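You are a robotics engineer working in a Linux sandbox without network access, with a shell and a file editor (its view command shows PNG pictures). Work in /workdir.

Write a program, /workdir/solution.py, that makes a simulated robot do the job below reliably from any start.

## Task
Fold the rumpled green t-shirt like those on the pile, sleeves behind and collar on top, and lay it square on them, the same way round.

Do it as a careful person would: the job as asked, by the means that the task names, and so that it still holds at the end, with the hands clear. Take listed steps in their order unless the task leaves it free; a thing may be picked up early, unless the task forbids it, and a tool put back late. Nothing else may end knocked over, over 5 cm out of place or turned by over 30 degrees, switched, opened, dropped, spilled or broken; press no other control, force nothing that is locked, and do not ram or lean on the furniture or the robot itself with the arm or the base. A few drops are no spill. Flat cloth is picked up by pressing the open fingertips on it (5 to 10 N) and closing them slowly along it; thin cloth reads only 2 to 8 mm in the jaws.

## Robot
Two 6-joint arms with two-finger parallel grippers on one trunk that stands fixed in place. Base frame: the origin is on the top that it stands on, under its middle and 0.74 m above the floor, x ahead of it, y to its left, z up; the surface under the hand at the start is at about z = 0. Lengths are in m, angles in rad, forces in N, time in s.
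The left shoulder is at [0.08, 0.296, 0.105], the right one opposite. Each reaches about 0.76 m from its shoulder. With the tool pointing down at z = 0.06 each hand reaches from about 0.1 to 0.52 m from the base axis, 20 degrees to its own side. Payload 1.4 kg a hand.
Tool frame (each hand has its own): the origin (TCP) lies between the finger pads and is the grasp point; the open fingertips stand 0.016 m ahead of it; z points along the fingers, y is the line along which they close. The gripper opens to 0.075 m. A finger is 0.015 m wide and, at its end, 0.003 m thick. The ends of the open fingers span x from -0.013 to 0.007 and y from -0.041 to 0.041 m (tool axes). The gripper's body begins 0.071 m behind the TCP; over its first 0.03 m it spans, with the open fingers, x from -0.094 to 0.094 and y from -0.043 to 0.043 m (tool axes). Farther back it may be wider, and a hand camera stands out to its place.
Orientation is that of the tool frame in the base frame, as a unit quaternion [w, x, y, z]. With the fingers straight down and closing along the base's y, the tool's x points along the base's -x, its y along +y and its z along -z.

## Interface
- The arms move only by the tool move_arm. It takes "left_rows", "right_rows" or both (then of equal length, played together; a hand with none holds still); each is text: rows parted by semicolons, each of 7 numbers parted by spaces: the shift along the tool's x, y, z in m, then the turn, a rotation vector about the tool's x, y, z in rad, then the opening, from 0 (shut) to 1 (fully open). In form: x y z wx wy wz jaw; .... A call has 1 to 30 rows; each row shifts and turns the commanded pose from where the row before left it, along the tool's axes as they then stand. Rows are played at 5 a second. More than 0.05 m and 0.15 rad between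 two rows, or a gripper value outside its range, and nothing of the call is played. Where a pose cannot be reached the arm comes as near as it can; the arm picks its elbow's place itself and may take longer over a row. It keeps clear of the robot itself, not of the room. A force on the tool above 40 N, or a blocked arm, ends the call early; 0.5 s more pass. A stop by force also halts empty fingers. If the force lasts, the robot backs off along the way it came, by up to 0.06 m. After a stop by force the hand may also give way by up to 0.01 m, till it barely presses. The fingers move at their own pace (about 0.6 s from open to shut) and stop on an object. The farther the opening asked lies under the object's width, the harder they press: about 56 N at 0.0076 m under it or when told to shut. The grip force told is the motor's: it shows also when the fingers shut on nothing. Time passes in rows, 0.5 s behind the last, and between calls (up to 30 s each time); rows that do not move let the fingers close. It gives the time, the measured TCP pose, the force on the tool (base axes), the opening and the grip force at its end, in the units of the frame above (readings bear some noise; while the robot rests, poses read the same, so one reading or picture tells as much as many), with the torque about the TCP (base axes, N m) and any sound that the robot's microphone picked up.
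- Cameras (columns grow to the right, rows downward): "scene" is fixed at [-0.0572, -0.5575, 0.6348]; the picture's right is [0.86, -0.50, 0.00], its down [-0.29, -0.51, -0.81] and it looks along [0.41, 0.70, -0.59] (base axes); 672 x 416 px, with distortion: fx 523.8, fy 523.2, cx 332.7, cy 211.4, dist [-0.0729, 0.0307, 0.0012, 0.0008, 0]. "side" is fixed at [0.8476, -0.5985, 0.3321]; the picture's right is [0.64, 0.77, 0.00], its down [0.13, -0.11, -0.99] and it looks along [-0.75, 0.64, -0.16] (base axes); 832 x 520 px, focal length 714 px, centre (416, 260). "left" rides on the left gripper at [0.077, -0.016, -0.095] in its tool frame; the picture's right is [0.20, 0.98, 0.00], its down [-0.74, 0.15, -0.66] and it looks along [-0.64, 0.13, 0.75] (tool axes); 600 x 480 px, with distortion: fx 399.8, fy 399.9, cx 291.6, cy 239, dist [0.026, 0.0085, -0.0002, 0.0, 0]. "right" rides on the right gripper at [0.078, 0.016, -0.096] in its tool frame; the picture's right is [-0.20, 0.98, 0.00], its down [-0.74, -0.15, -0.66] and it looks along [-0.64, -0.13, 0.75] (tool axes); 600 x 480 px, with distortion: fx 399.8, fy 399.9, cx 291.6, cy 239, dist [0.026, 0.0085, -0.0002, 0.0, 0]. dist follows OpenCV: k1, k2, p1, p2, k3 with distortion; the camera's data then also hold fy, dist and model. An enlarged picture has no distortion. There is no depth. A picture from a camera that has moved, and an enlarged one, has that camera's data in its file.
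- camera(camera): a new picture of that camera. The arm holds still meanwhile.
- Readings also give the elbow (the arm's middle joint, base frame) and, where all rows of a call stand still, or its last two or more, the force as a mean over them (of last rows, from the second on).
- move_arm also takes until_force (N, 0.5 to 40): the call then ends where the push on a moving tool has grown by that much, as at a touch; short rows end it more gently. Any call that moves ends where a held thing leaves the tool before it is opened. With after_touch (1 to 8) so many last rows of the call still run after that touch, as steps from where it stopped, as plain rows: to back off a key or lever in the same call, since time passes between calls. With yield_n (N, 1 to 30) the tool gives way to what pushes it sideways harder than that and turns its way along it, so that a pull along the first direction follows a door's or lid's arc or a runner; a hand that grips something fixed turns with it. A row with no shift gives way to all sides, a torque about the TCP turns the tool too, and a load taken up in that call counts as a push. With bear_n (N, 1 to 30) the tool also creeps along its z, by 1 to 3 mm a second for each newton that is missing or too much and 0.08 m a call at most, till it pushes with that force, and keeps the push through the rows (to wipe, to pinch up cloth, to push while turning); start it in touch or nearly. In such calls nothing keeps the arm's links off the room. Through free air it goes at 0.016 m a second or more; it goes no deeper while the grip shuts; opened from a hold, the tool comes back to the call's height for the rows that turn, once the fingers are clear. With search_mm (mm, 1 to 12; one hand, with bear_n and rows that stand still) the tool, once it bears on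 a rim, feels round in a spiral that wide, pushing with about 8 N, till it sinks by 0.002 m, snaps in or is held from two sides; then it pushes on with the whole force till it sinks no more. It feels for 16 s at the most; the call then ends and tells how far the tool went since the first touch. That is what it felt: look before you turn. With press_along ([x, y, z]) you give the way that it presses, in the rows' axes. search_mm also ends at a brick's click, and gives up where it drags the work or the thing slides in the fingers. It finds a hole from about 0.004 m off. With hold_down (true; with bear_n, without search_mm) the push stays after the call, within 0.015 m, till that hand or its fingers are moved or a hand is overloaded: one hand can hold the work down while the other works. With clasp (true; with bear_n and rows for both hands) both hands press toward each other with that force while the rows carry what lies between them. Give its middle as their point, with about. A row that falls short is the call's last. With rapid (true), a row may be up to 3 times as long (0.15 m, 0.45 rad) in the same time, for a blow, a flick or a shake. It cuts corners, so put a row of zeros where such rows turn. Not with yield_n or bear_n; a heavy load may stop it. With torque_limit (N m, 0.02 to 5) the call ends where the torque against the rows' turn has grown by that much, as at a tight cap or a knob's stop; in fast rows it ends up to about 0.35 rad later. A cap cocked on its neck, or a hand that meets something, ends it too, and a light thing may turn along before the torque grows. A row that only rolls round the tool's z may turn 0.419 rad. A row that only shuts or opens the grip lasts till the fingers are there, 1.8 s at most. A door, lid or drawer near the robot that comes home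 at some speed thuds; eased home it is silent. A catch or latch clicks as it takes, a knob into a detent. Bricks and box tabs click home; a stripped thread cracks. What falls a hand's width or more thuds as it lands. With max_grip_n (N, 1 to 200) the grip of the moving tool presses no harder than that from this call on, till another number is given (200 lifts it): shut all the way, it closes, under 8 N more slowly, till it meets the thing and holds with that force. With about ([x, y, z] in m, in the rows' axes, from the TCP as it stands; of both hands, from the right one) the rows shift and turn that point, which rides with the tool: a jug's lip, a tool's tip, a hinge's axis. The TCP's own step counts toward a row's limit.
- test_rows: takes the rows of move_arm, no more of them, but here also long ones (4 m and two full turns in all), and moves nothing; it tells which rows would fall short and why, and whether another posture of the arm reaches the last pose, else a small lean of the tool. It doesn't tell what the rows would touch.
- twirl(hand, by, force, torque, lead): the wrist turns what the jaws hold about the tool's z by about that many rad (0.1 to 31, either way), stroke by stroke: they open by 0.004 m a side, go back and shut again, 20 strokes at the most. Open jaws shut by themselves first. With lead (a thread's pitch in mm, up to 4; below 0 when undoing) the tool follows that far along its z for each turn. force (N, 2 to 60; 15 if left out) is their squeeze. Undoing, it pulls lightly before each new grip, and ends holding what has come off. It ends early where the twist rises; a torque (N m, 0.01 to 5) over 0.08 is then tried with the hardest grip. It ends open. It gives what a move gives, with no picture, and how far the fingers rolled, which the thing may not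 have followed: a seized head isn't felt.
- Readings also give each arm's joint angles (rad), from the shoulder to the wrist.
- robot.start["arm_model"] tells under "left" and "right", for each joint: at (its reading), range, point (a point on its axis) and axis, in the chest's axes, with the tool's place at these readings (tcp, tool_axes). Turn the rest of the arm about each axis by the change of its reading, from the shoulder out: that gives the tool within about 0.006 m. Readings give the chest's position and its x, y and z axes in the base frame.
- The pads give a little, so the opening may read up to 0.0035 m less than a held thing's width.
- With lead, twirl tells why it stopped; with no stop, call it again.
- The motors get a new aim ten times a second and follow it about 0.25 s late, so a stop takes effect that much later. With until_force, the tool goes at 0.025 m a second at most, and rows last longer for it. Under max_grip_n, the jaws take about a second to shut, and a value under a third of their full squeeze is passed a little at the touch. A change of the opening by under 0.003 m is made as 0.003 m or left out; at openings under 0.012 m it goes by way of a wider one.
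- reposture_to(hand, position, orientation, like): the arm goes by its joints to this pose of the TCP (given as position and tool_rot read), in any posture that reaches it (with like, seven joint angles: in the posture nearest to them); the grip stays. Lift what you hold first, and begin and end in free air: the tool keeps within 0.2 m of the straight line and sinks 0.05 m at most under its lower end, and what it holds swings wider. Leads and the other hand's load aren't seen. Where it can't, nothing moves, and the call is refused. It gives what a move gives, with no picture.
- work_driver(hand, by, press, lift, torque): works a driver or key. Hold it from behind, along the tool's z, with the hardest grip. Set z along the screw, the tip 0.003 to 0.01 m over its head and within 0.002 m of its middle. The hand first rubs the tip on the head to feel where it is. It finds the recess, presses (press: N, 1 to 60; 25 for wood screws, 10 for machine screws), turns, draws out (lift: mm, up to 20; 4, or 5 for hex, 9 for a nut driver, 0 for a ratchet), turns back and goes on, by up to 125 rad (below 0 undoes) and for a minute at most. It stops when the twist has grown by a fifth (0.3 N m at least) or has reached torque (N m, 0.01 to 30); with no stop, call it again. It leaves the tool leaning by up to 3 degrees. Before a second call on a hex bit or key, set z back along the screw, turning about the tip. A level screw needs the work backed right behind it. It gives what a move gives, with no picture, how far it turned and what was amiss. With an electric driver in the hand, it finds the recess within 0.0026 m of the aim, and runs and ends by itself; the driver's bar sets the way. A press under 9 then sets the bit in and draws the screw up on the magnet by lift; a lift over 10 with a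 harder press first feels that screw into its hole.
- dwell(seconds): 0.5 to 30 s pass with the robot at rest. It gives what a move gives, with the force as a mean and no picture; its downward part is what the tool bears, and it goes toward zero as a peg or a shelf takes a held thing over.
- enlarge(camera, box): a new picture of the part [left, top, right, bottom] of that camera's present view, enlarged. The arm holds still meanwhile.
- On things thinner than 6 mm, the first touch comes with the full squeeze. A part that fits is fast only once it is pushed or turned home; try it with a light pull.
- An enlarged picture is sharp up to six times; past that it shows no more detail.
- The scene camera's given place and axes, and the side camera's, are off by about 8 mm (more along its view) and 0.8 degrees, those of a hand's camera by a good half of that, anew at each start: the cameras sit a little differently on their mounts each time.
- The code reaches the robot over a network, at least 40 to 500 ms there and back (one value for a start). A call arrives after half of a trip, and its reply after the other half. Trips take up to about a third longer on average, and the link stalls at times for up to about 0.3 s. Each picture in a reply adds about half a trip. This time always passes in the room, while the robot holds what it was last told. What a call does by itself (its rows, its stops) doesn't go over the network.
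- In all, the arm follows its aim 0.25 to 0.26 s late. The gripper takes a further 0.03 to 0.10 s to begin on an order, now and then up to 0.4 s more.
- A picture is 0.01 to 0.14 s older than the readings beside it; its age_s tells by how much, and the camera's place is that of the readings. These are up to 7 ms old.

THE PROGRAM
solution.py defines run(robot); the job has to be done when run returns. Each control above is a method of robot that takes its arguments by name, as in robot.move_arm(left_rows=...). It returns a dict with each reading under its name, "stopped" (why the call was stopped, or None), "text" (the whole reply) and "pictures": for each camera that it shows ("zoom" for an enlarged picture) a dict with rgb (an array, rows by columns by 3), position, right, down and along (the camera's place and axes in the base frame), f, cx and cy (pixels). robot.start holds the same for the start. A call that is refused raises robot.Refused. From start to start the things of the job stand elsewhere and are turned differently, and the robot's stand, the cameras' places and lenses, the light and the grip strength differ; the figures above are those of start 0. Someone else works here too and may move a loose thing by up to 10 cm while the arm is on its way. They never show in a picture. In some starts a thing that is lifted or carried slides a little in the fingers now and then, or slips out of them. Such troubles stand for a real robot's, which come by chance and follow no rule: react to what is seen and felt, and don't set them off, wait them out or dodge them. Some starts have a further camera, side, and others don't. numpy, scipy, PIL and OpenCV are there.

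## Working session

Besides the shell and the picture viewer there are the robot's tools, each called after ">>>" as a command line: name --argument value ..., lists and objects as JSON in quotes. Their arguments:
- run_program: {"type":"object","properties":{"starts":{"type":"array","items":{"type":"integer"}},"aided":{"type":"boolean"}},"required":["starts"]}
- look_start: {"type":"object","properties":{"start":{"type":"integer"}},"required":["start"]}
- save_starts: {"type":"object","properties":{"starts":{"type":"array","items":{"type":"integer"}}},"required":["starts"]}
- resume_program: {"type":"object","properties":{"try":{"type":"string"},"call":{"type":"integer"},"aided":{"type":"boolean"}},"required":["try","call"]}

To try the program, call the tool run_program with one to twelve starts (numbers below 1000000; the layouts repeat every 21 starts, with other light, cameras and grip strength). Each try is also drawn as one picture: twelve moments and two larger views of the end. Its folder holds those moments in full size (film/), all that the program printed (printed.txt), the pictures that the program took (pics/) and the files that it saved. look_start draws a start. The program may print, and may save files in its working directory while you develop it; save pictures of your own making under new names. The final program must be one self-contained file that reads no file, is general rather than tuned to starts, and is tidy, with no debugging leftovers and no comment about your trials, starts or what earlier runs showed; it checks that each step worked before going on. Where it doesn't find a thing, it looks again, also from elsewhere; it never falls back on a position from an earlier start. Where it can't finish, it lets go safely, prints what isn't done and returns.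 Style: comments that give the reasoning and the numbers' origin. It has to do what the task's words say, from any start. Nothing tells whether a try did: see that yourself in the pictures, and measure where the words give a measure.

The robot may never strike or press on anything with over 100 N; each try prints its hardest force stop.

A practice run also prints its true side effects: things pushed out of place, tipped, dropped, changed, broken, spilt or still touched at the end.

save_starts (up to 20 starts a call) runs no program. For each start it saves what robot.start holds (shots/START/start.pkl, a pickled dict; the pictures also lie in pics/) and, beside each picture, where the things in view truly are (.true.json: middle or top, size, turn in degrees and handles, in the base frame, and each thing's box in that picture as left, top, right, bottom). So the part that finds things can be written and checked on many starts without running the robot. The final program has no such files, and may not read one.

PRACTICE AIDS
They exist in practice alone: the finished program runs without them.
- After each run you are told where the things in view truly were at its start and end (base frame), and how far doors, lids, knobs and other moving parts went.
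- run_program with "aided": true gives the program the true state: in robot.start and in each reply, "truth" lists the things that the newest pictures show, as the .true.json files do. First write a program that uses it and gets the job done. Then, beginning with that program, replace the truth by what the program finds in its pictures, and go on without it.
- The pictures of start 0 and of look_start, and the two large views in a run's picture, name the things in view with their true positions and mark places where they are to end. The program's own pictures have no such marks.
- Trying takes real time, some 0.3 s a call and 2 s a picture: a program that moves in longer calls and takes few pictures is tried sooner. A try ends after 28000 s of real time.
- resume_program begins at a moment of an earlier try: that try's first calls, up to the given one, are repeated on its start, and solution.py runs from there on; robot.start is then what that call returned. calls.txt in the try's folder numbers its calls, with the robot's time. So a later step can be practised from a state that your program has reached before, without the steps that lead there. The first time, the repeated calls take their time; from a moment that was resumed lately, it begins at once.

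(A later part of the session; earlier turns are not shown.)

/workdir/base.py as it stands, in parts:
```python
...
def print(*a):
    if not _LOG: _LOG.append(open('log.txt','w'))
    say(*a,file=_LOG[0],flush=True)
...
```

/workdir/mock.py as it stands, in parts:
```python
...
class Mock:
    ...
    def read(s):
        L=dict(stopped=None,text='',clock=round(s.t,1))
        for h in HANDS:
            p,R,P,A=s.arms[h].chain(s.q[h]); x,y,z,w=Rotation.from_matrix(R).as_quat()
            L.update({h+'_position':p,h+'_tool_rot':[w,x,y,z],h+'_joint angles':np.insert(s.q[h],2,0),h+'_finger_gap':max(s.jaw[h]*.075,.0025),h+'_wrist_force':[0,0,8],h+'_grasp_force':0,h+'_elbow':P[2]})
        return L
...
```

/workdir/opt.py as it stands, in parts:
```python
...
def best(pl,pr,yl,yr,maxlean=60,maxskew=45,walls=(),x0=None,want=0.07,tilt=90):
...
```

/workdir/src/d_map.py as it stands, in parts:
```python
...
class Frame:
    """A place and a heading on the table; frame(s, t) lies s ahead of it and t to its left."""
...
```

View /workdir/v/a.png

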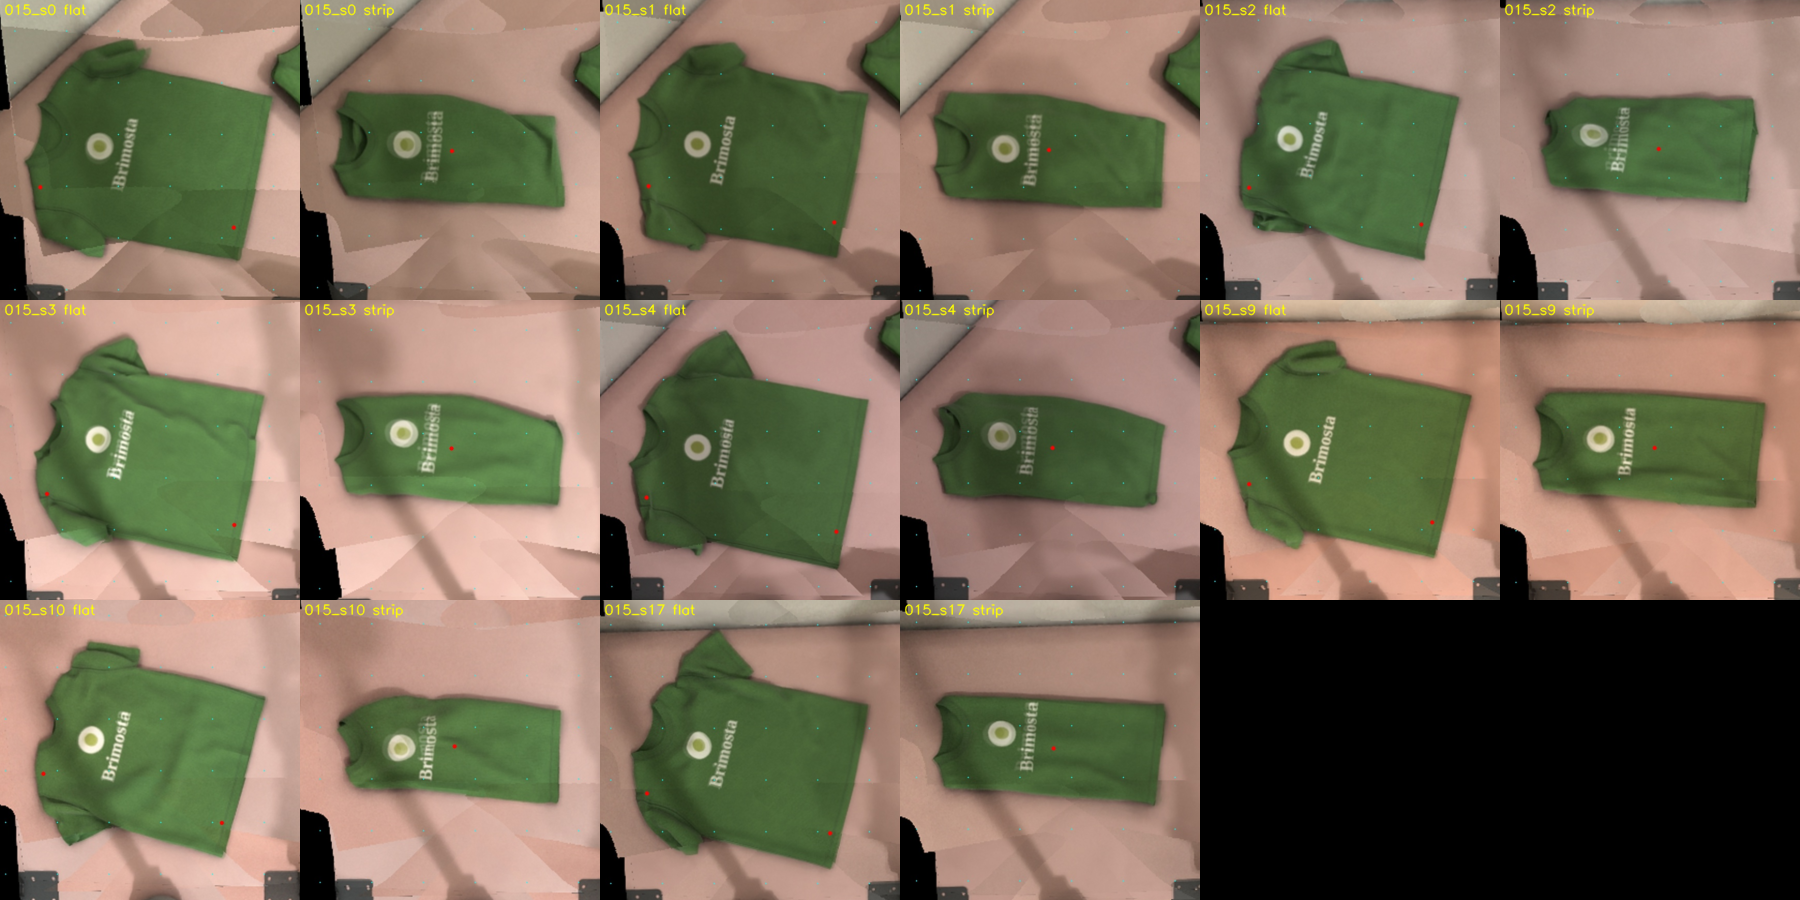

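```bash
cd /workdir && cat runs/015_start9/log.txt | cut -c1-220 | head -150
```

```text
[1] 1s t=2.5 n=9   | l [257 303 299] F[-1  1  3] g74.9/0 | r [ 255 -305  299] F[1 1 3] g74.9/0
[2] 2s t=5.6 n=11   | l [168 130 362] F[1 2 1] g74.9/0
[4] 1s t=7.4 n=3   | l [246 105 395] F[-1  0 -4] g74.9/0
[6] 3s t=11.2 n=13   | l [124 102 228] F[2 0 2] g74.9/0
[8] 3s t=17.0 n=23   | l [328  32 309] F[ 0  3 -3] g74.9/0
[10] 2s t=20.7 n=13   | l [301 165 138] F[ 3 -3  3] g74.9/0
[12] 2s t=24.0 n=11   | l [218  55 134] F[-2  4 -3] g74.9/0
[14] 3s t=27.7 n=12   | l [331  97  94] F[-2  3 -1] g74.9/0
[16] 3s t=32.8 n=19   | l [256 303 295] F[ 0 -1 -2] g74.9/0
[17] 2s t=35.9 n=11   | r [ 168 -131  359] F[ 0 -1  0] g74.9/0
[19] 1s t=37.8 n=3   | r [ 245 -102  395] F[-1 -1 -4] g74.9/0
[21] 2s t=41.6 n=13   | r [ 126 -103  228] F[ 1 -1  1] g74.9/0
[23] 4s t=47.3 n=23   | r [328 -31 312] F[ 0 -4 -4] g74.9/0
[25] 2s t=51.1 n=13   | r [ 302 -168  136] F[2 1 3] g74.9/0
[27] 2s t=54.5 n=11   | r [216 -54 134] F[-1 -3 -2] g74.9/0
[29] 2s t=58.0 n=12   | r [332 -96  96] F[1 1 1] g74.9/0
[31] 4s t=63.0 n=19   | r [ 257 -304  290] F[ 0  1 -2] g74.9/0
confirmed [0.95 0.76 0.73 0.93 0.92 1.   0.84 0.99 0.98 0.77 1.   0.93 0.99 0.9 ] [array([-1.2,  0.9, -0.8, -0.2, -1.2, -1.1]), array([ 0.5, -0.3, -0. , -2.5,  1.1, -1.7])]
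shoulders [ 0.41283596 -0.10719516  0.        ] -10.934524980571453 0.0012982751099611784 [ 0.39629939 -0.18183964  0.        ] -32.868338723530684 0.0010975707526197289
[32] 5s t=69.6 n=19   | l [255 301 299] F[0 2 2] g74.9/0 | r [ 196 -587  288] F[ 1  3 -5] g74.9/0
[34] 1s t=71.3 n=2   | l [254 303 297] F[0 0 1] g74.9/0 | r [ 195 -526  268] F[-1 -1  0] g74.9/0
pile [ 0.20999999 -0.51899999  0.        ] 0.0 0.21599999070167542 0.17799997329711914 0.0029999613762271933
    pile c [[345, 112, 3], [87, 56, 2], [186, -301, 3], [389, -181, 7]] own [[87, 56, 2], [90, -184, 2], [199, -300, 2], [354, 102, 3]] neck [378, -162, 2] open 0.64 top 0.051
[36] 3s t=76.2 n=18   | r [ 253 -301  295] F[ 0  1 -1] g74.9/0
[37] 3s t=80.0 n=15   | l [367 -15  90] F[-4  4 -2] g74.9/0 | r [ 303 -216   96] F[1 0 2] g74.9/0
[38] 1s t=81.3 n=3   | l [372 -21  23] F[-1  2  2] g30.2/0 | r [ 305 -217   17] F[0 0 1] g30.5/0
[39] 5s t=82.3 n=1   | l [368 -17  11] F[0 0 1] g30.2/0 | r [ 303 -217   15] F[-1  0  2] g30.5/0
[40] 3s t=83.3 n=1   | l [368 -15  12] F[-2  2 -1] g30.2/0 | r [ 303 -216   15] F[0 0 1] g30.5/0
[41] 7s t=84.8 n=4 {'bear_n': 8}  | l [370 -19   8] F[0 0 1] g30.2/0
[42] 11s t=86.4 n=4 {'bear_n': 8}  | l [371 -20   4] F[ 1 -1  8] g30.2/0
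[43] 17s t=88.0 n=4 {'bear_n': 8}  | l [371 -19   3] F[ 2 -2  8] g30.2/0
[44] 18s t=89.6 n=4 {'bear_n': 8}  | r [ 304 -216    3] F[-1  0  3] g30.5/0
[45] 19s t=91.1 n=4 {'bear_n': 8}  | r [ 304 -216    2] F[-1 -1  8] g30.5/0
   pinch miss {'left': array([ 2., -1.,  3.]), 'right': array([1., 1., 2.])}
[46] 69s t=96.9 n=1   | l [374 -22   3] F[-1  1  6] g3.6/22 | r [ 308 -214    3] F[ 1 -1 10] g3.4/11
[47] 44s t=101.3 n=18   | l [313  95 437] F[ 1 -3  4] g3.6/22 | r [ 399 -153  444] F[-1  0  0] g3.1/9
[48] 36s t=105.3 n=15   | l [ 175 -138  409] F[ 1  2 -2] g3.6/21 | r [ 424 -200  407] F[1 0 2] g3.1/9
[49] 43s t=110.0 n=19   | l [251 223  15] F[ 1 -1  3] g3.4/20 | r [511 173  20] F[-6 -8  0] g3.1/9
[50] 9s t=111.1 n=1   | l [250 223  14] F[ 0 -1  1] g37.4/0 | r [514 176  25] F[-2 -4  1] g37.2/0
[51] 11s t=112.9 n=5   | l [244 227  98] F[-2  0 -2] g37.4/0 | r [494 153  95] F[3 3 0] g37.2/0
[52] 9s t=119.2 n=28   | l [257 301 300] F[-1  2  1] g74.9/0 | r [ 170 -132  371] F[ 0  0 -3] g74.9/0
[54] 1s t=121.2 n=4   | r [295 -64 393] F[-3  0 -6] g74.9/0
[56] 3s t=124.7 n=10   | l [169 132 365] F[ 0 -1  1] g74.9/0 | r [ 259 -302  301] F[ 1 -2  2] g74.9/0
[58] 1s t=126.7 n=4   | l [299  62 389] F[-2  1 -4] g74.9/0
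flat [ 0.30303626 -0.15577982  0.        ] 78.22443201635811 0.0022534366479570345 0.3941522138322852
    flat c [[197, 223, 7], [133, -124, 2], [444, -199, 12], [535, 158, 6]] own [[133, -124, 2], [444, -199, 12], [558, 74, 3], [218, 172, 1]] neck [392, 251, 2] open 0.92 top 0.033
[60] 5s t=133.2 n=25   | l [290 234 105] F[ 3 -1  2] g74.9/0 | r [ 214 -119  100] F[ 1 -2 -1] g74.9/0
[61] 3s t=134.5 n=3   | l [288 234  19] F[2 0 1] g30.2/0 | r [ 214 -120   17] F[0 0 2] g30.5/0
[62] 11s t=136.1 n=4 {'bear_n': 8}  | l [288 234   5] F[ 2 -1  0] g30.2/0
[63] 12s t=137.7 n=4 {'bear_n': 8}  | l [288 235   2] F[ 0 -1 10] g30.2/1
[64] 14s t=139.2 n=4 {'bear_n': 8}  | l [288 234   2] F[ 0 -1 10] g30.2/0
[65] 12s t=140.8 n=4 {'bear_n': 8}  | r [ 214 -119    4] F[0 1 1] g30.5/0
[66] 12s t=142.3 n=4 {'bear_n': 8}  | r [ 214 -120    2] F[0 1 8] g30.5/0
[67] 13s t=143.9 n=4 {'bear_n': 8}  | r [ 214 -120    2] F[1 1 9] g30.5/0
   pinch miss {'left': array([0., 0., 2.]), 'right': array([-1.,  1.,  2.])}
[68] 60s t=149.6 n=1   | l [289 235   2] F[ 0 -1 10] g4.1/15 | r [ 214 -120    2] F[-1  1 10] g2.9/14
[69] 34s t=153.0 n=13   | l [325 212 358] F[ 2  2 -1] g3.6/14 | r [ 304 -143  357] F[1 2 3] g2.6/13
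[70] 25s t=156.4 n=13   | l [467 207 203] F[ 0 -1  0] g3.6/14 | r [ 443 -166  205] F[-2  0 -1] g2.6/13
[71] 33s t=160.2 n=15   | l [285 219  13] F[ 2 -2  1] g3.6/14 | r [ 258 -143   13] F[1 2 1] g2.4/12
[72] 10s t=161.3 n=1   | l [286 219  14] F[1 0 1] g18.7/0 | r [ 258 -145   12] F[0 0 1] g18.5/0
[73] 8s t=163.3 n=6   | l [291 223 128] F[-2  1 -1] g18.7/0 | r [ 265 -147  127] F[-3 -3 -3] g18.5/0
[74] 4s t=169.1 n=25   | l [258 303 297] F[ 0 -2 -3] g74.9/0 | r [ 173 -129  362] F[ 1  1 -2] g74.9/0
[76] 1s t=171.0 n=4   | r [296 -63 395] F[-2 -2 -4] g74.9/0
[78] 2s t=174.3 n=10   | l [169 132 363] F[2 4 3] g74.9/0 | r [ 253 -299  298] F[0 0 2] g74.9/0
[80] 1s t=176.3 n=4   | l [300  63 390] F[-2  2 -6] g74.9/0
    strip c [[272, 241, 11], [234, -165, 2], [432, -184, 11], [452, 238, 10]] own [[282, -165, 2], [378, -180, 2], [359, 142, 1], [376, 166, 7]] neck [376, 249, 2] open 0.57 top 0.025
[82] 3s t=180.6 n=15   | l [238  44  85] F[ 1 -4  2] g74.9/0 | r [441  23  85] F[-8 -6 -2] g74.9/0
[83] 8s t=182.6 n=3   | l [277  41  18] F[-1  0  1] g30.5/0 | r [447  30  19] F[-3 -3 -1] g30.2/0
[84] 11s t=183.9 n=2   | l [278  42  16] F[-1  0  2] g30.5/0 | r [447  28   9] F[-5 -3 -1] g30.0/0
[85] 9s t=185.1 n=2   | l [278  42  16] F[0 1 1] g30.5/0 | r [446  27  11] F[3 3 0] g30.2/0
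[86] 14s t=186.6 n=4 {'bear_n': 8}  | l [281  37   9] F[-2  0  4] g30.5/0
[87] 14s t=188.2 n=4 {'bear_n': 8}  | l [286  33   9] F[-1  1  6] g30.5/0
[88] 15s t=189.7 n=4 {'bear_n': 8}  | r [445  26   9] F[3 2 3] g30.0/0
[89] 15s t=191.3 n=4 {'bear_n': 8}  | r [445  27   7] F[-4 -2  4] g30.0/0
   pinch miss {'left': array([ 9., -9.,  9.]), 'right': array([ 0., -1.,  7.])}
[90] 65s t=197.1 n=1   | l [288  33   8] F[-1  2  5] g2.9/8 | r [446  27   8] F[1 1 4] g3.4/14
[91] 33s t=199.9 n=10   | l [268  54 220] F[ 0  3 -4] g2.6/7 | r [443  25 216] F[2 2 2] g3.1/14
    half c [[239, 90, 50], [234, 2, 15], [438, -30, 15], [514, 90, 68]] own [[256, 32, 7], [431, 9, 4], [446, 14, 47], [286, 46, 43]] neck [378, 68, 18] open 0.17 top 0.226
[93] 35s t=205.7 n=23   | l [ 387 -364  274] F[-3  4 -1] g2.4/7 | r [ 411 -529  282] F[ 0  0 -1] g3.1/14
[94] 13s t=208.3 n=9   | l [ 391 -363  255] F[ 3 -7  2] g2.4/6 | r [ 414 -533  254] F[-1  1 -1] g3.1/14
    over c [[422, -337, 80], [347, -359, 39], [338, -548, 55], [485, -599, 102]] own [[373, -376, 34], [366, -547, 43], [390, -560, 81], [381, -393, 72]] neck [415, -482, 47] open 0.16 top 0.262
[97] 26s t=213.3 n=17   | l [ 193 -388   70] F[ 1 -3  2] g2.4/6 | r [ 211 -558   56] F[ 3 -2  0] g3.1/14
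    laid c [[333, -319, 6], [182, -368, 47], [225, -589, 48], [376, -616, 23]] own [[332, -369, 30], [334, -560, 2], [328, -562, 13], [328, -390, 15]] neck [386, -471, 2] open 0.36 top 0.069
[99] 11s t=214.9 n=1   | l [ 192 -387   68] F[-1  1  1] g18.5/0
[100] 6s t=216.0 n=4   | l [ 189 -386   66] F[0 1 0] g18.5/0
     >> left hand out of reach, approached as far as the arm can: row 1 (row 1: the arm would meet the other arm; short by 0.008 m and 0.017 rad)
```

```bash
cd /workdir && cat > t18.py <<'EOF'
exec(open('/workdir/opt.py').read())
WL=((45,.58),(135,.39),(0,.62))
S=Frame((0.32,0.04),86)
def go(name,pts,**kw):
    print(name); x=None
    for pl,pr,yl,yr,ml in pts:
        x,s=best(pl,pr,yl,yr,ml,x0=x,walls=WL,tilt=8 if ml==30 else 90,**kw); print('  ',(pl*1e3).round(),(pr*1e3).round(),s)
F=Frame((0.303,-0.156),78)
go('drape',[(F(.38,-.094),F(.016,-.094),-102,78,30)]+[(S(.19,t,z),S(-.19,t,z),-94,86,85) for t,z in ((-.15,.2),(-.2,.37),(-.22,.33),(-.1,.2),(.085,.015))])
go('side',[(S(.13,-.21,0),S(-.195,-.14,0),-94,86,30),(S(.13,-.09,.11),S(-.195,-.09,.05),-94,86,60),(S(.13,.03,.02),S(-.195,-.04,.015),-94,86,60)])
for yl,yr in ((-4,-4),):
  go('collar Lnear',[(S(s,.075,z),S(s,-.075,z),yl,yr,ml) for s,z,ml in ((.185,0,30),(.14,.2,60),(0.05,.15,60),(-.06,.03,60))])
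  go('collar Lfar',[(S(s,-.075,z),S(s,.075,z),yl,yr,ml) for s,z,ml in ((.185,0,30),(.14,.2,60),(0.05,.15,60),(-.06,.03,60))])
for yl,yr in ((-94,86),(-94,-94),(-4,-4)):
  go('pick',[(S(s,-.065,z),S(s,.065,z),yl,yr,ml) for s,z,ml in ((-.04,0,30),(-.1,0,30))],maxskew=30)
EOF
python t18.py
```

```text
drape
   [474. 196.   0.] [ 398. -160.    0.] L yaw  -95 lean 17 to   63 e0 | R yaw   78 lean  0 to   62 e0 | arms 0.092 w2/w2 table 0.053 self 0.181 [0.044 0.175 0.091]
   [483. 219. 200.] [ 456. -160.  200.] L yaw  -89 lean 26 to   37 e0 | R yaw   87 lean 17 to   19 e0 | arms 0.129 w2/w2 table 0.105 self 0.182 [0.044 0.175 0.114]
   [533. 216. 370.] [ 506. -163.  370.] L yaw -101 lean 53 to   15 e0 | R yaw   94 lean 50 to   15 e0 | arms 0.156 w2/body table 0.106 self 0.211 [0.044 0.175 0.107]
   [553. 214. 330.] [ 526. -165.  330.] L yaw  -97 lean 53 to   26 e0 | R yaw   93 lean 45 to   15 e0 | arms 0.129 w2/body table 0.104 self 0.211 [0.043 0.175 0.084]
   [433. 223. 200.] [ 407. -157.  200.] L yaw  -91 lean 15 to   12 e0 | R yaw   87 lean 14 to   22 e0 | arms 0.163 w2/w2 table 0.108 self 0.168 [0.046 0.175 0.149]
   [248. 235.  15.] [ 222. -144.   15.] L yaw  -94 lean  0 to   21 e0 | R yaw   86 lean  0 to   60 e0 | arms 0.146 w2/w2 table 0.096 self 0.067 [0.134 0.147 0.295]
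side
   [539. 155.   0.] [ 446. -164.    0.] L yaw  -53 lean 27 to  -35 e0 | R yaw   86 lean  0 to   78 e0 | arms 0.155 body/w2 table 0.034 self 0.192 [0.042 0.175 0.041]
   [419. 163. 110.] [ 396. -161.   50.] L yaw  -94 lean  0 to  -16 e0 | R yaw   86 lean  0 to  125 e0 | arms 0.107 w2/w2 table 0.105 self 0.181 [0.064 0.175 0.122]
   [299. 172.  20.] [ 346. -157.   15.] L yaw  -94 lean  0 to   19 e0 | R yaw   86 lean  0 to   28 e0 | arms 0.105 w2/w2 table 0.096 self 0.138 [0.143 0.175 0.193]
collar Lnear
   [258. 230.   0.] [408. 219.   0.] L yaw   41 lean 30 to -122 e0 | R yaw   37 lean 35 to   52 e1 | arms 0.053 body/body table 0.017 self 0.077 [0.035 0.175 0.161]
   [255. 185. 200.] [405. 174. 200.] L yaw    4 lean 27 to  -54 e0 | R yaw   10 lean 48 to   73 e0 | arms 0.065 body/body table 0.098 self 0.070 [0.157 0.107 0.14 ]
   [249.  95. 150.] [398.  85. 150.] L yaw   11 lean 28 to  -63 e0 | R yaw   14 lean 35 to   88 e0 | arms 0.065 body/body table 0.098 self 0.130 [0.19  0.11  0.111]
   [241. -15.  30.] [391. -25.  30.] L yaw   -2 lean 34 to  -24 e0 | R yaw   -3 lean 30 to  126 e0 | arms 0.065 body/cam table 0.050 self 0.113 [0.226 0.175 0.055]
collar Lfar
   [408. 219.   0.] [258. 230.   0.] L yaw  -49 lean 23 to  -70 e0 | R yaw   27 lean 30 to   41 e0 | arms 0.052 fore/w2 table 0.028 self 0.173 [0.042 0.175 0.125]
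   [405. 174. 200.] [255. 185. 200.] L yaw  -24 lean 30 to  -74 e0 | R yaw   -7 lean 41 to   54 e0 | arms 0.065 body/body table 0.107 self 0.078 [0.046 0.175 0.121]
   [398.  85. 150.] [249.  95. 150.] L yaw  -25 lean 30 to  -99 e0 | R yaw  -21 lean 30 to   54 e0 | arms 0.065 body/body table 0.103 self 0.075 [0.09  0.175 0.088]
   [391. -25.  30.] [241. -15.  30.] L yaw  -22 lean 30 to -115 e0 | R yaw  -21 lean 29 to   50 e0 | arms 0.064 body/body table 0.075 self 0.115 [0.169 0.175 0.074]
pick
   [382.  -4.   0.] [252.   5.   0.] L yaw  -85 lean 30 to -101 e0 | R yaw  110 lean  8 to   16 e0 | arms 0.058 fore/w2 table 0.028 self 0.178 [0.173 0.175 0.141]
   [378. -64.   0.] [248. -55.   0.] L yaw  -85 lean 30 to -101 e0 | R yaw  109 lean 10 to  -15 e0 | arms 0.060 body/body table 0.028 self 0.153 [0.218 0.175 0.149]
pick
   [382.  -4.   0.] [252.   5.   0.] L yaw  -64 lean 19 to  -94 e1 | R yaw  -64 lean 12 to   61 e1 | arms 0.039 body/w2 table 0.050 self 0.181 [0.222 0.175 0.142]
   [378. -64.   0.] [248. -55.   0.] L yaw  -89 lean 29 to -107 e0 | R yaw  -63 lean 12 to  -16 e0 | arms 0.043 body/w2 table 0.030 self 0.158 [0.21  0.175 0.143]
pick
   [382.  -4.   0.] [252.   5.   0.] L yaw   26 lean 30 to -139 e0 | R yaw   10 lean 30 to    6 e0 | arms 0.048 body/body table 0.028 self 0.164 [0.129 0.175 0.051]
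   [378. -64.   0.] [248. -55.   0.] L yaw   26 lean 30 to -136 e0 | R yaw   11 lean 30 to    8 e0 | arms 0.047 body/body table 0.028 self 0.128 [0.177 0.175 0.058]
```

```bash
cd /workdir && cat > t18.py <<'EOF'
exec(open('/workdir/opt.py').read())
WL=((45,.58),(135,.39),(0,.62))
S=Frame((0.32,0.04),86)
def go(name,pts,**kw):
    print(name); x=None
    for pl,pr,yl,yr,ml in pts:
        x,s=best(pl,pr,yl,yr,ml,x0=x,walls=WL,tilt=3 if ml==30 else 90,**kw); print('  ',(pl*1e3).round(),(pr*1e3).round(),s)
for yl,yr in ((-94,86),(-50,40),(-94,40),(-50,86),(-94,-4),(-120,40)):
  go(f'collar Lnear {yl} {yr}',[(S(s,.072,z),S(s,-.072,z),yl,yr,ml) for s,z,ml in ((.18,0,30),(.14,.2,60),(-.06,.03,60))],maxskew=10)
for yl,yr in ((-94,86),(-50,40),(-50,86),(-94,40),(-94,130),(-50,130)):
  go(f'collar Lfar {yl} {yr}',[(S(s,-.072,z),S(s,.072,z),yl,yr,ml) for s,z,ml in ((.18,0,30),(.14,.2,60),(-.06,.03,60),(-.04,0,30))],maxskew=10)
EOF
python t18.py
```

```text
collar Lnear -94 86
   [261. 225.   0.] [404. 215.   0.] L yaw -105 lean 21 to   60 e1 | R yaw   77 lean 35 to   72 e1 | arms 0.039 w2/fore table 0.019 self 0.092 [0.111 0.175 0.176]
   [258. 185. 200.] [402. 175. 200.] L yaw  -97 lean 19 to  -39 e0 | R yaw   85 lean 48 to   75 e0 | arms 0.066 w2/w1 table 0.099 self 0.132 [0.163 0.099 0.193]
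   [244. -15.  30.] [388. -25.  30.] L yaw  -99 lean 22 to  -26 e0 | R yaw   85 lean 14 to   92 e0 | arms 0.066 w2/fore table 0.086 self 0.148 [0.235 0.175 0.154]
collar Lnear -50 40
   [261. 225.   0.] [404. 215.   0.] L yaw  -57 lean 30 to  -51 e0 | R yaw   50 lean 34 to   56 e1 | arms 0.051 body/motor table 0.020 self 0.037 [0.115 0.083 0.168]
   [258. 185. 200.] [402. 175. 200.] L yaw  -49 lean 21 to  -32 e0 | R yaw   39 lean 50 to   72 e0 | arms 0.066 body/body table 0.099 self 0.063 [0.165 0.11  0.154]
   [244. -15.  30.] [388. -25.  30.] L yaw  -47 lean 26 to  -37 e0 | R yaw   50 lean 21 to  119 e0 | arms 0.065 body/body table 0.066 self 0.123 [0.217 0.175 0.097]
collar Lnear -94 40
   [261. 225.   0.] [404. 215.   0.] L yaw  -84 lean 31 to  -77 e0 | R yaw   50 lean 34 to   57 e1 | arms 0.045 w2/w2 table 0.020 self 0.077 [0.114 0.118 0.167]
   [258. 185. 200.] [402. 175. 200.] L yaw -100 lean 16 to  -42 e0 | R yaw   41 lean 48 to   66 e0 | arms 0.066 body/body table 0.099 self 0.137 [0.158 0.108 0.163]
   [244. -15.  30.] [388. -25.  30.] L yaw -103 lean 21 to  -43 e0 | R yaw   47 lean 14 to  100 e0 | arms 0.066 body/body table 0.083 self 0.132 [0.225 0.175 0.121]
collar Lnear -50 86
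   [261. 225.   0.] [404. 215.   0.] L yaw  -59 lean 30 to  -52 e0 | R yaw   76 lean 35 to   69 e1 | arms 0.049 body/body table 0.019 self 0.042 [0.111 0.084 0.179]
   [258. 185. 200.] [402. 175. 200.] L yaw  -58 lean 26 to  -12 e0 | R yaw   79 lean 51 to   80 e0 | arms 0.065 body/body table 0.099 self 0.066 [0.163 0.098 0.177]
   [244. -15.  30.] [388. -25.  30.] L yaw  -52 lean 26 to  -44 e0 | R yaw   83 lean 16 to  109 e0 | arms 0.066 w2/fore table 0.066 self 0.118 [0.226 0.175 0.135]
collar Lnear -94 -4
   [261. 225.   0.] [404. 215.   0.] L yaw  -84 lean 34 to  -74 e2 | R yaw   10 lean 34 to   32 e3 | arms 0.024 body/motor table 0.019 self 0.073 [0.116 0.112 0.173]
   [258. 185. 200.] [402. 175. 200.] L yaw -100 lean 41 to  -62 e0 | R yaw    6 lean 44 to   61 e0 | arms 0.064 body/body table 0.099 self 0.119 [0.135 0.046 0.159]
   [244. -15.  30.] [388. -25.  30.] L yaw -101 lean 25 to  -27 e0 | R yaw  -10 lean 17 to  135 e0 | arms 0.066 body/cam table 0.083 self 0.138 [0.215 0.175 0.072]
collar Lnear -120 40
   [261. 225.   0.] [404. 215.   0.] L yaw -130 lean 30 to   43 e0 | R yaw   50 lean 34 to   56 e1 | arms 0.052 body/body table 0.020 self 0.088 [0.115 0.175 0.168]
   [258. 185. 200.] [402. 175. 200.] L yaw -122 lean 14 to  -35 e0 | R yaw   36 lean 47 to   64 e0 | arms 0.067 w2/w1 table 0.099 self 0.160 [0.146 0.104 0.163]
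   [244. -15.  30.] [388. -25.  30.] L yaw -125 lean 16 to  -48 e0 | R yaw   46 lean 13 to   89 e0 | arms 0.066 body/body table 0.092 self 0.138 [0.23  0.175 0.13 ]
collar Lfar -94 86
   [404. 215.   0.] [261. 225.   0.] L yaw  -84 lean 15 to  -95 e0 | R yaw   76 lean 30 to   70 e0 | arms 0.049 fore/w2 table 0.028 self 0.198 [0.025 0.175 0.117]
   [402. 175. 200.] [258. 185. 200.] L yaw  -89 lean 28 to  -76 e0 | R yaw   90 lean 46 to   74 e0 | arms 0.066 fore/w2 table 0.107 self 0.188 [0.047 0.175 0.154]
   [388. -25.  30.] [244. -15.  30.] L yaw  -93 lean 18 to  -97 e0 | R yaw   91 lean 25 to   26 e0 | arms 0.066 fore/w2 table 0.078 self 0.116 [0.19  0.175 0.156]
   [389.  -5.   0.] [245.   5.   0.] L yaw  -96 lean 22 to -104 e0 | R yaw   81 lean 27 to   74 e0 | arms 0.065 fore/w2 table 0.036 self 0.124 [0.163 0.175 0.144]
collar Lfar -50 40
   [404. 215.   0.] [261. 225.   0.] L yaw  -60 lean 19 to  -70 e0 | R yaw   32 lean 30 to   36 e0 | arms 0.049 fore/w2 table 0.028 self 0.187 [0.064 0.175 0.131]
   [402. 175. 200.] [258. 185. 200.] L yaw  -47 lean 31 to  -77 e0 | R yaw   31 lean 40 to   66 e0 | arms 0.066 fore/body table 0.105 self 0.114 [0.059 0.175 0.129]
   [388. -25.  30.] [244. -15.  30.] L yaw  -58 lean 20 to -116 e0 | R yaw   39 lean 28 to   31 e0 | arms 0.065 body/body table 0.063 self 0.105 [0.22  0.175 0.108]
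   [389.  -5.   0.] [245.   5.   0.] L yaw  -60 lean 25 to  -67 e0 | R yaw   30 lean 30 to   25 e0 | arms 0.057 motor/body table 0.029 self 0.142 [0.231 0.175 0.171]
collar Lfar -50 86
   [404. 215.   0.] [261. 225.   0.] L yaw  -60 lean 24 to  -69 e0 | R yaw   76 lean 30 to   69 e0 | arms 0.048 fore/w2 table 0.028 self 0.186 [0.058 0.175 0.138]
   [402. 175. 200.] [258. 185. 200.] L yaw  -49 lean 30 to  -68 e0 | R yaw   90 lean 44 to   82 e0 | arms 0.066 fore/body table 0.105 self 0.128 [0.077 0.175 0.145]
   [388. -25.  30.] [244. -15.  30.] L yaw  -56 lean 17 to -100 e0 | R yaw   93 lean 23 to   43 e0 | arms 0.066 body/body table 0.076 self 0.120 [0.238 0.175 0.127]
   [389.  -5.   0.] [245.   5.   0.] L yaw  -60 lean 25 to  -68 e0 | R yaw   78 lean 30 to   72 e0 | arms 0.052 motor/body table 0.029 self 0.117 [0.231 0.175 0.17 ]
collar Lfar -94 40
   [404. 215.   0.] [261. 225.   0.] L yaw  -84 lean 17 to  -84 e0 | R yaw   50 lean 30 to   45 e0 | arms 0.051 fore/w2 table 0.029 self 0.199 [0.028 0.175 0.128]
   [402. 175. 200.] [258. 185. 200.] L yaw  -84 lean 35 to  -77 e0 | R yaw   36 lean 47 to   47 e0 | arms 0.065 body/body table 0.106 self 0.188 [0.049 0.175 0.152]
   [388. -25.  30.] [244. -15.  30.] L yaw  -91 lean 19 to -113 e0 | R yaw   42 lean 29 to   39 e0 | arms 0.066 fore/w2 table 0.061 self 0.096 [0.186 0.175 0.138]
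   [389.  -5.   0.] [245.   5.   0.] L yaw  -86 lean 15 to  -97 e0 | R yaw   45 lean 29 to   38 e0 | arms 0.063 body/body table 0.032 self 0.116 [0.189 0.175 0.149]
collar Lfar -94 130
   [404. 215.   0.] [261. 225.   0.] L yaw  -84 lean 30 to  -90 e0 | R yaw  120 lean 30 to  112 e0 | arms 0.042 fore/w2 table 0.028 self 0.207 [0.012 0.175 0.118]
   [402. 175. 200.] [258. 185. 200.] L yaw  -88 lean 29 to  -77 e0 | R yaw  130 lean 44 to   80 e0 | arms 0.065 fore/body table 0.107 self 0.187 [0.047 0.175 0.152]
   [388. -25.  30.] [244. -15.  30.] L yaw  -86 lean 17 to -102 e0 | R yaw  127 lean 23 to   23 e0 | arms 0.066 body/body table 0.083 self 0.168 [0.198 0.175 0.146]
   [389.  -5.   0.] [245.   5.   0.] L yaw  -91 lean 27 to  -98 e0 | R yaw  140 lean 29 to  -34 e0 | arms 0.061 body/body table 0.031 self 0.177 [0.166 0.175 0.146]
collar Lfar -50 130
   [404. 215.   0.] [261. 225.   0.] L yaw  -60 lean 14 to  -79 e1 | R yaw  119 lean 30 to  110 e1 | arms 0.036 fore/w2 table 0.027 self 0.185 [0.066 0.175 0.117]
   [402. 175. 200.] [258. 185. 200.] L yaw  -48 lean 28 to  -65 e0 | R yaw  135 lean 43 to   87 e0 | arms 0.066 fore/w2 table 0.107 self 0.122 [0.084 0.175 0.147]
   [388. -25.  30.] [244. -15.  30.] L yaw  -53 lean 17 to  -90 e0 | R yaw  128 lean 17 to   49 e0 | arms 0.066 body/body table 0.085 self 0.145 [0.246 0.175 0.136]
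   [389.  -5.   0.] [245.   5.   0.] L yaw  -60 lean 27 to  -67 e0 | R yaw  136 lean 30 to  -38 e0 | arms 0.051 motor/body table 0.029 self 0.169 [0.23  0.175 0.173]
```

```bash
cd /workdir && cat > t18.py <<'EOF'
exec(open('/workdir/opt.py').read())
print(np.degrees(H.arms['left'].low).round(),np.degrees(H.arms['left'].high).round())
WL=((45,.58),(135,.39),(0,.62))
S=Frame((0.32,0.04),90)
def go(name,pts,**kw):
    x=None
    for pl,pr,yl,yr,ml in pts:
        x,s=best(pl,pr,yl,yr,ml,x0=x,walls=WL,tilt=3 if ml==30 else 90,**kw); print(name,(pl*1e3).round(),(pr*1e3).round(),s)
for yl in (-70,-90,-115,-135):
 for yr in (-55,-30,-10):
  go(f'Lfar {yl} {yr}',[(S(s,-.067,z),S(s,.067,z),yl,yr,ml) for s,z,ml in ((-.07,0,30),)],maxskew=5)
P=Frame((.506,-.296),46)
for yl in (70,46,20,0):
 for yr in (46,80,110):
  go(f'P1 {yl} {yr}',[(P(s,.067,z),P(s,-.067,z),yl,yr,ml) for s,z,ml in ((.075,0.055,70),)],maxskew=5)
EOF
python t18.py
```

```text
[-145.  -85.   36.  -85.    5. -115.] [170. 115. 172.  85. 175. 115.]
Lfar -70 -55 [387. -30.   0.] [253. -30.   0.] L yaw  -75 lean 24 to  -86 e0 | R yaw  -49 lean 30 to  -40 e1 | arms 0.038 fore/w2 table 0.028 self 0.198 [0.217 0.175 0.157]
Lfar -70 -30 [387. -30.   0.] [253. -30.   0.] L yaw  -75 lean 26 to  -82 e0 | R yaw  -25 lean 30 to  -19 e0 | arms 0.049 fore/w2 table 0.028 self 0.201 [0.218 0.175 0.163]
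Lfar -70 -10 [387. -30.   0.] [253. -30.   0.] L yaw  -75 lean 24 to  -82 e0 | R yaw   -5 lean 30 to    1 e0 | arms 0.061 motor/body table 0.029 self 0.179 [0.221 0.175 0.162]
Lfar -90 -55 [387. -30.   0.] [253. -30.   0.] L yaw  -95 lean 30 to -102 e0 | R yaw  -49 lean 29 to  -42 e0 | arms 0.043 fore/w2 table 0.029 self 0.198 [0.174 0.175 0.143]
Lfar -90 -30 [387. -30.   0.] [253. -30.   0.] L yaw  -95 lean 29 to -101 e0 | R yaw  -25 lean 30 to  -19 e0 | arms 0.057 body/body table 0.029 self 0.202 [0.176 0.175 0.145]
Lfar -90 -10 [387. -30.   0.] [253. -30.   0.] L yaw  -85 lean 22 to  -93 e0 | R yaw   -5 lean 30 to    1 e0 | arms 0.062 body/body table 0.029 self 0.179 [0.2   0.175 0.154]
Lfar -115 -55 [387. -30.   0.] [253. -30.   0.] L yaw -110 lean 30 to -116 e0 | R yaw  -49 lean 29 to  -42 e0 | arms 0.044 fore/w2 table 0.028 self 0.198 [0.153 0.175 0.13 ]
Lfar -115 -30 [387. -30.   0.] [253. -30.   0.] L yaw -110 lean 30 to -116 e0 | R yaw  -25 lean 30 to  -19 e0 | arms 0.053 body/body table 0.029 self 0.202 [0.154 0.175 0.131]
Lfar -115 -10 [387. -30.   0.] [253. -30.   0.] L yaw -110 lean 29 to -116 e0 | R yaw   -7 lean 30 to  -10 e0 | arms 0.060 body/body table 0.029 self 0.188 [0.155 0.175 0.133]
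Lfar -135 -55 [387. -30.   0.] [253. -30.   0.] L yaw -130 lean 31 to -129 e0 | R yaw  -49 lean 29 to  -42 e0 | arms 0.043 body/body table 0.029 self 0.198 [0.141 0.175 0.104]
Lfar -135 -30 [387. -30.   0.] [253. -30.   0.] L yaw -130 lean 30 to -135 e0 | R yaw  -25 lean 30 to  -19 e0 | arms 0.050 body/body table 0.028 self 0.202 [0.141 0.175 0.1  ]
Lfar -135 -10 [387. -30.   0.] [253. -30.   0.] L yaw -130 lean 30 to -136 e0 | R yaw   -5 lean 30 to   -4 e0 | arms 0.057 body/body table 0.029 self 0.182 [0.141 0.175 0.1  ]
P1 70 46 [ 510. -196.   55.] [ 606. -289.   55.] L yaw   65 lean 47 to  -57 e0 | R yaw   49 lean 54 to   19 e0 | arms 0.064 cam/w1 table 0.032 self 0.234 [0.216 0.175 0.033]
P1 70 80 [ 510. -196.   55.] [ 606. -289.   55.] L yaw   65 lean 52 to  -46 e0 | R yaw   84 lean 33 to    3 e0 | arms 0.056 body/body table 0.058 self 0.227 [0.242 0.175 0.021]
P1 70 110 [ 510. -196.   55.] [ 606. -289.   55.] L yaw   65 lean 69 to  -38 e0 | R yaw  105 lean 46 to    9 e0 | arms 0.060 body/body table 0.033 self 0.237 [0.268 0.175 0.03 ]
P1 46 46 [ 510. -196.   55.] [ 606. -289.   55.] L yaw   41 lean 46 to  -48 e0 | R yaw   46 lean 54 to   10 e0 | arms 0.066 body/w1 table 0.034 self 0.229 [0.25  0.175 0.034]
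P1 46 80 [ 510. -196.   55.] [ 606. -289.   55.] L yaw   41 lean 55 to  -47 e0 | R yaw   75 lean 49 to    6 e0 | arms 0.062 body/body table 0.063 self 0.229 [0.25  0.175 0.032]
P1 46 110 [ 510. -196.   55.] [ 606. -289.   55.] L yaw   41 lean 58 to  -58 e0 | R yaw  105 lean 53 to   12 e0 | arms 0.065 body/w2 table 0.058 self 0.237 [0.219 0.175 0.033]
P1 20 46 [ 510. -196.   55.] [ 606. -289.   55.] L yaw   25 lean 46 to  -43 e0 | R yaw   46 lean 54 to   12 e0 | arms 0.065 body/body table 0.033 self 0.230 [0.261 0.175 0.034]
P1 20 80 [ 510. -196.   55.] [ 606. -289.   55.] L yaw   23 lean 52 to  -54 e0 | R yaw   75 lean 56 to   13 e0 | arms 0.064 body/body table 0.044 self 0.235 [0.244 0.175 0.035]
P1 20 110 [ 510. -196.   55.] [ 606. -289.   55.] L yaw   24 lean 57 to  -59 e0 | R yaw  105 lean 48 to    8 e0 | arms 0.065 body/body table 0.061 self 0.235 [0.227 0.175 0.032]
P1 0 46 [ 510. -196.   55.] [ 606. -289.   55.] L yaw    5 lean 47 to  -50 e0 | R yaw   46 lean 54 to   15 e0 | arms 0.065 body/body table 0.032 self 0.232 [0.257 0.175 0.034]
P1 0 80 [ 510. -196.   55.] [ 606. -289.   55.] L yaw    5 lean 51 to  -58 e0 | R yaw   83 lean 60 to   15 e0 | arms 0.064 body/body table 0.041 self 0.234 [0.244 0.175 0.036]
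P1 0 110 [ 510. -196.   55.] [ 606. -289.   55.] L yaw    5 lean 57 to  -61 e0 | R yaw  105 lean 51 to   12 e0 | arms 0.064 body/body table 0.044 self 0.237 [0.234 0.175 0.033]
```

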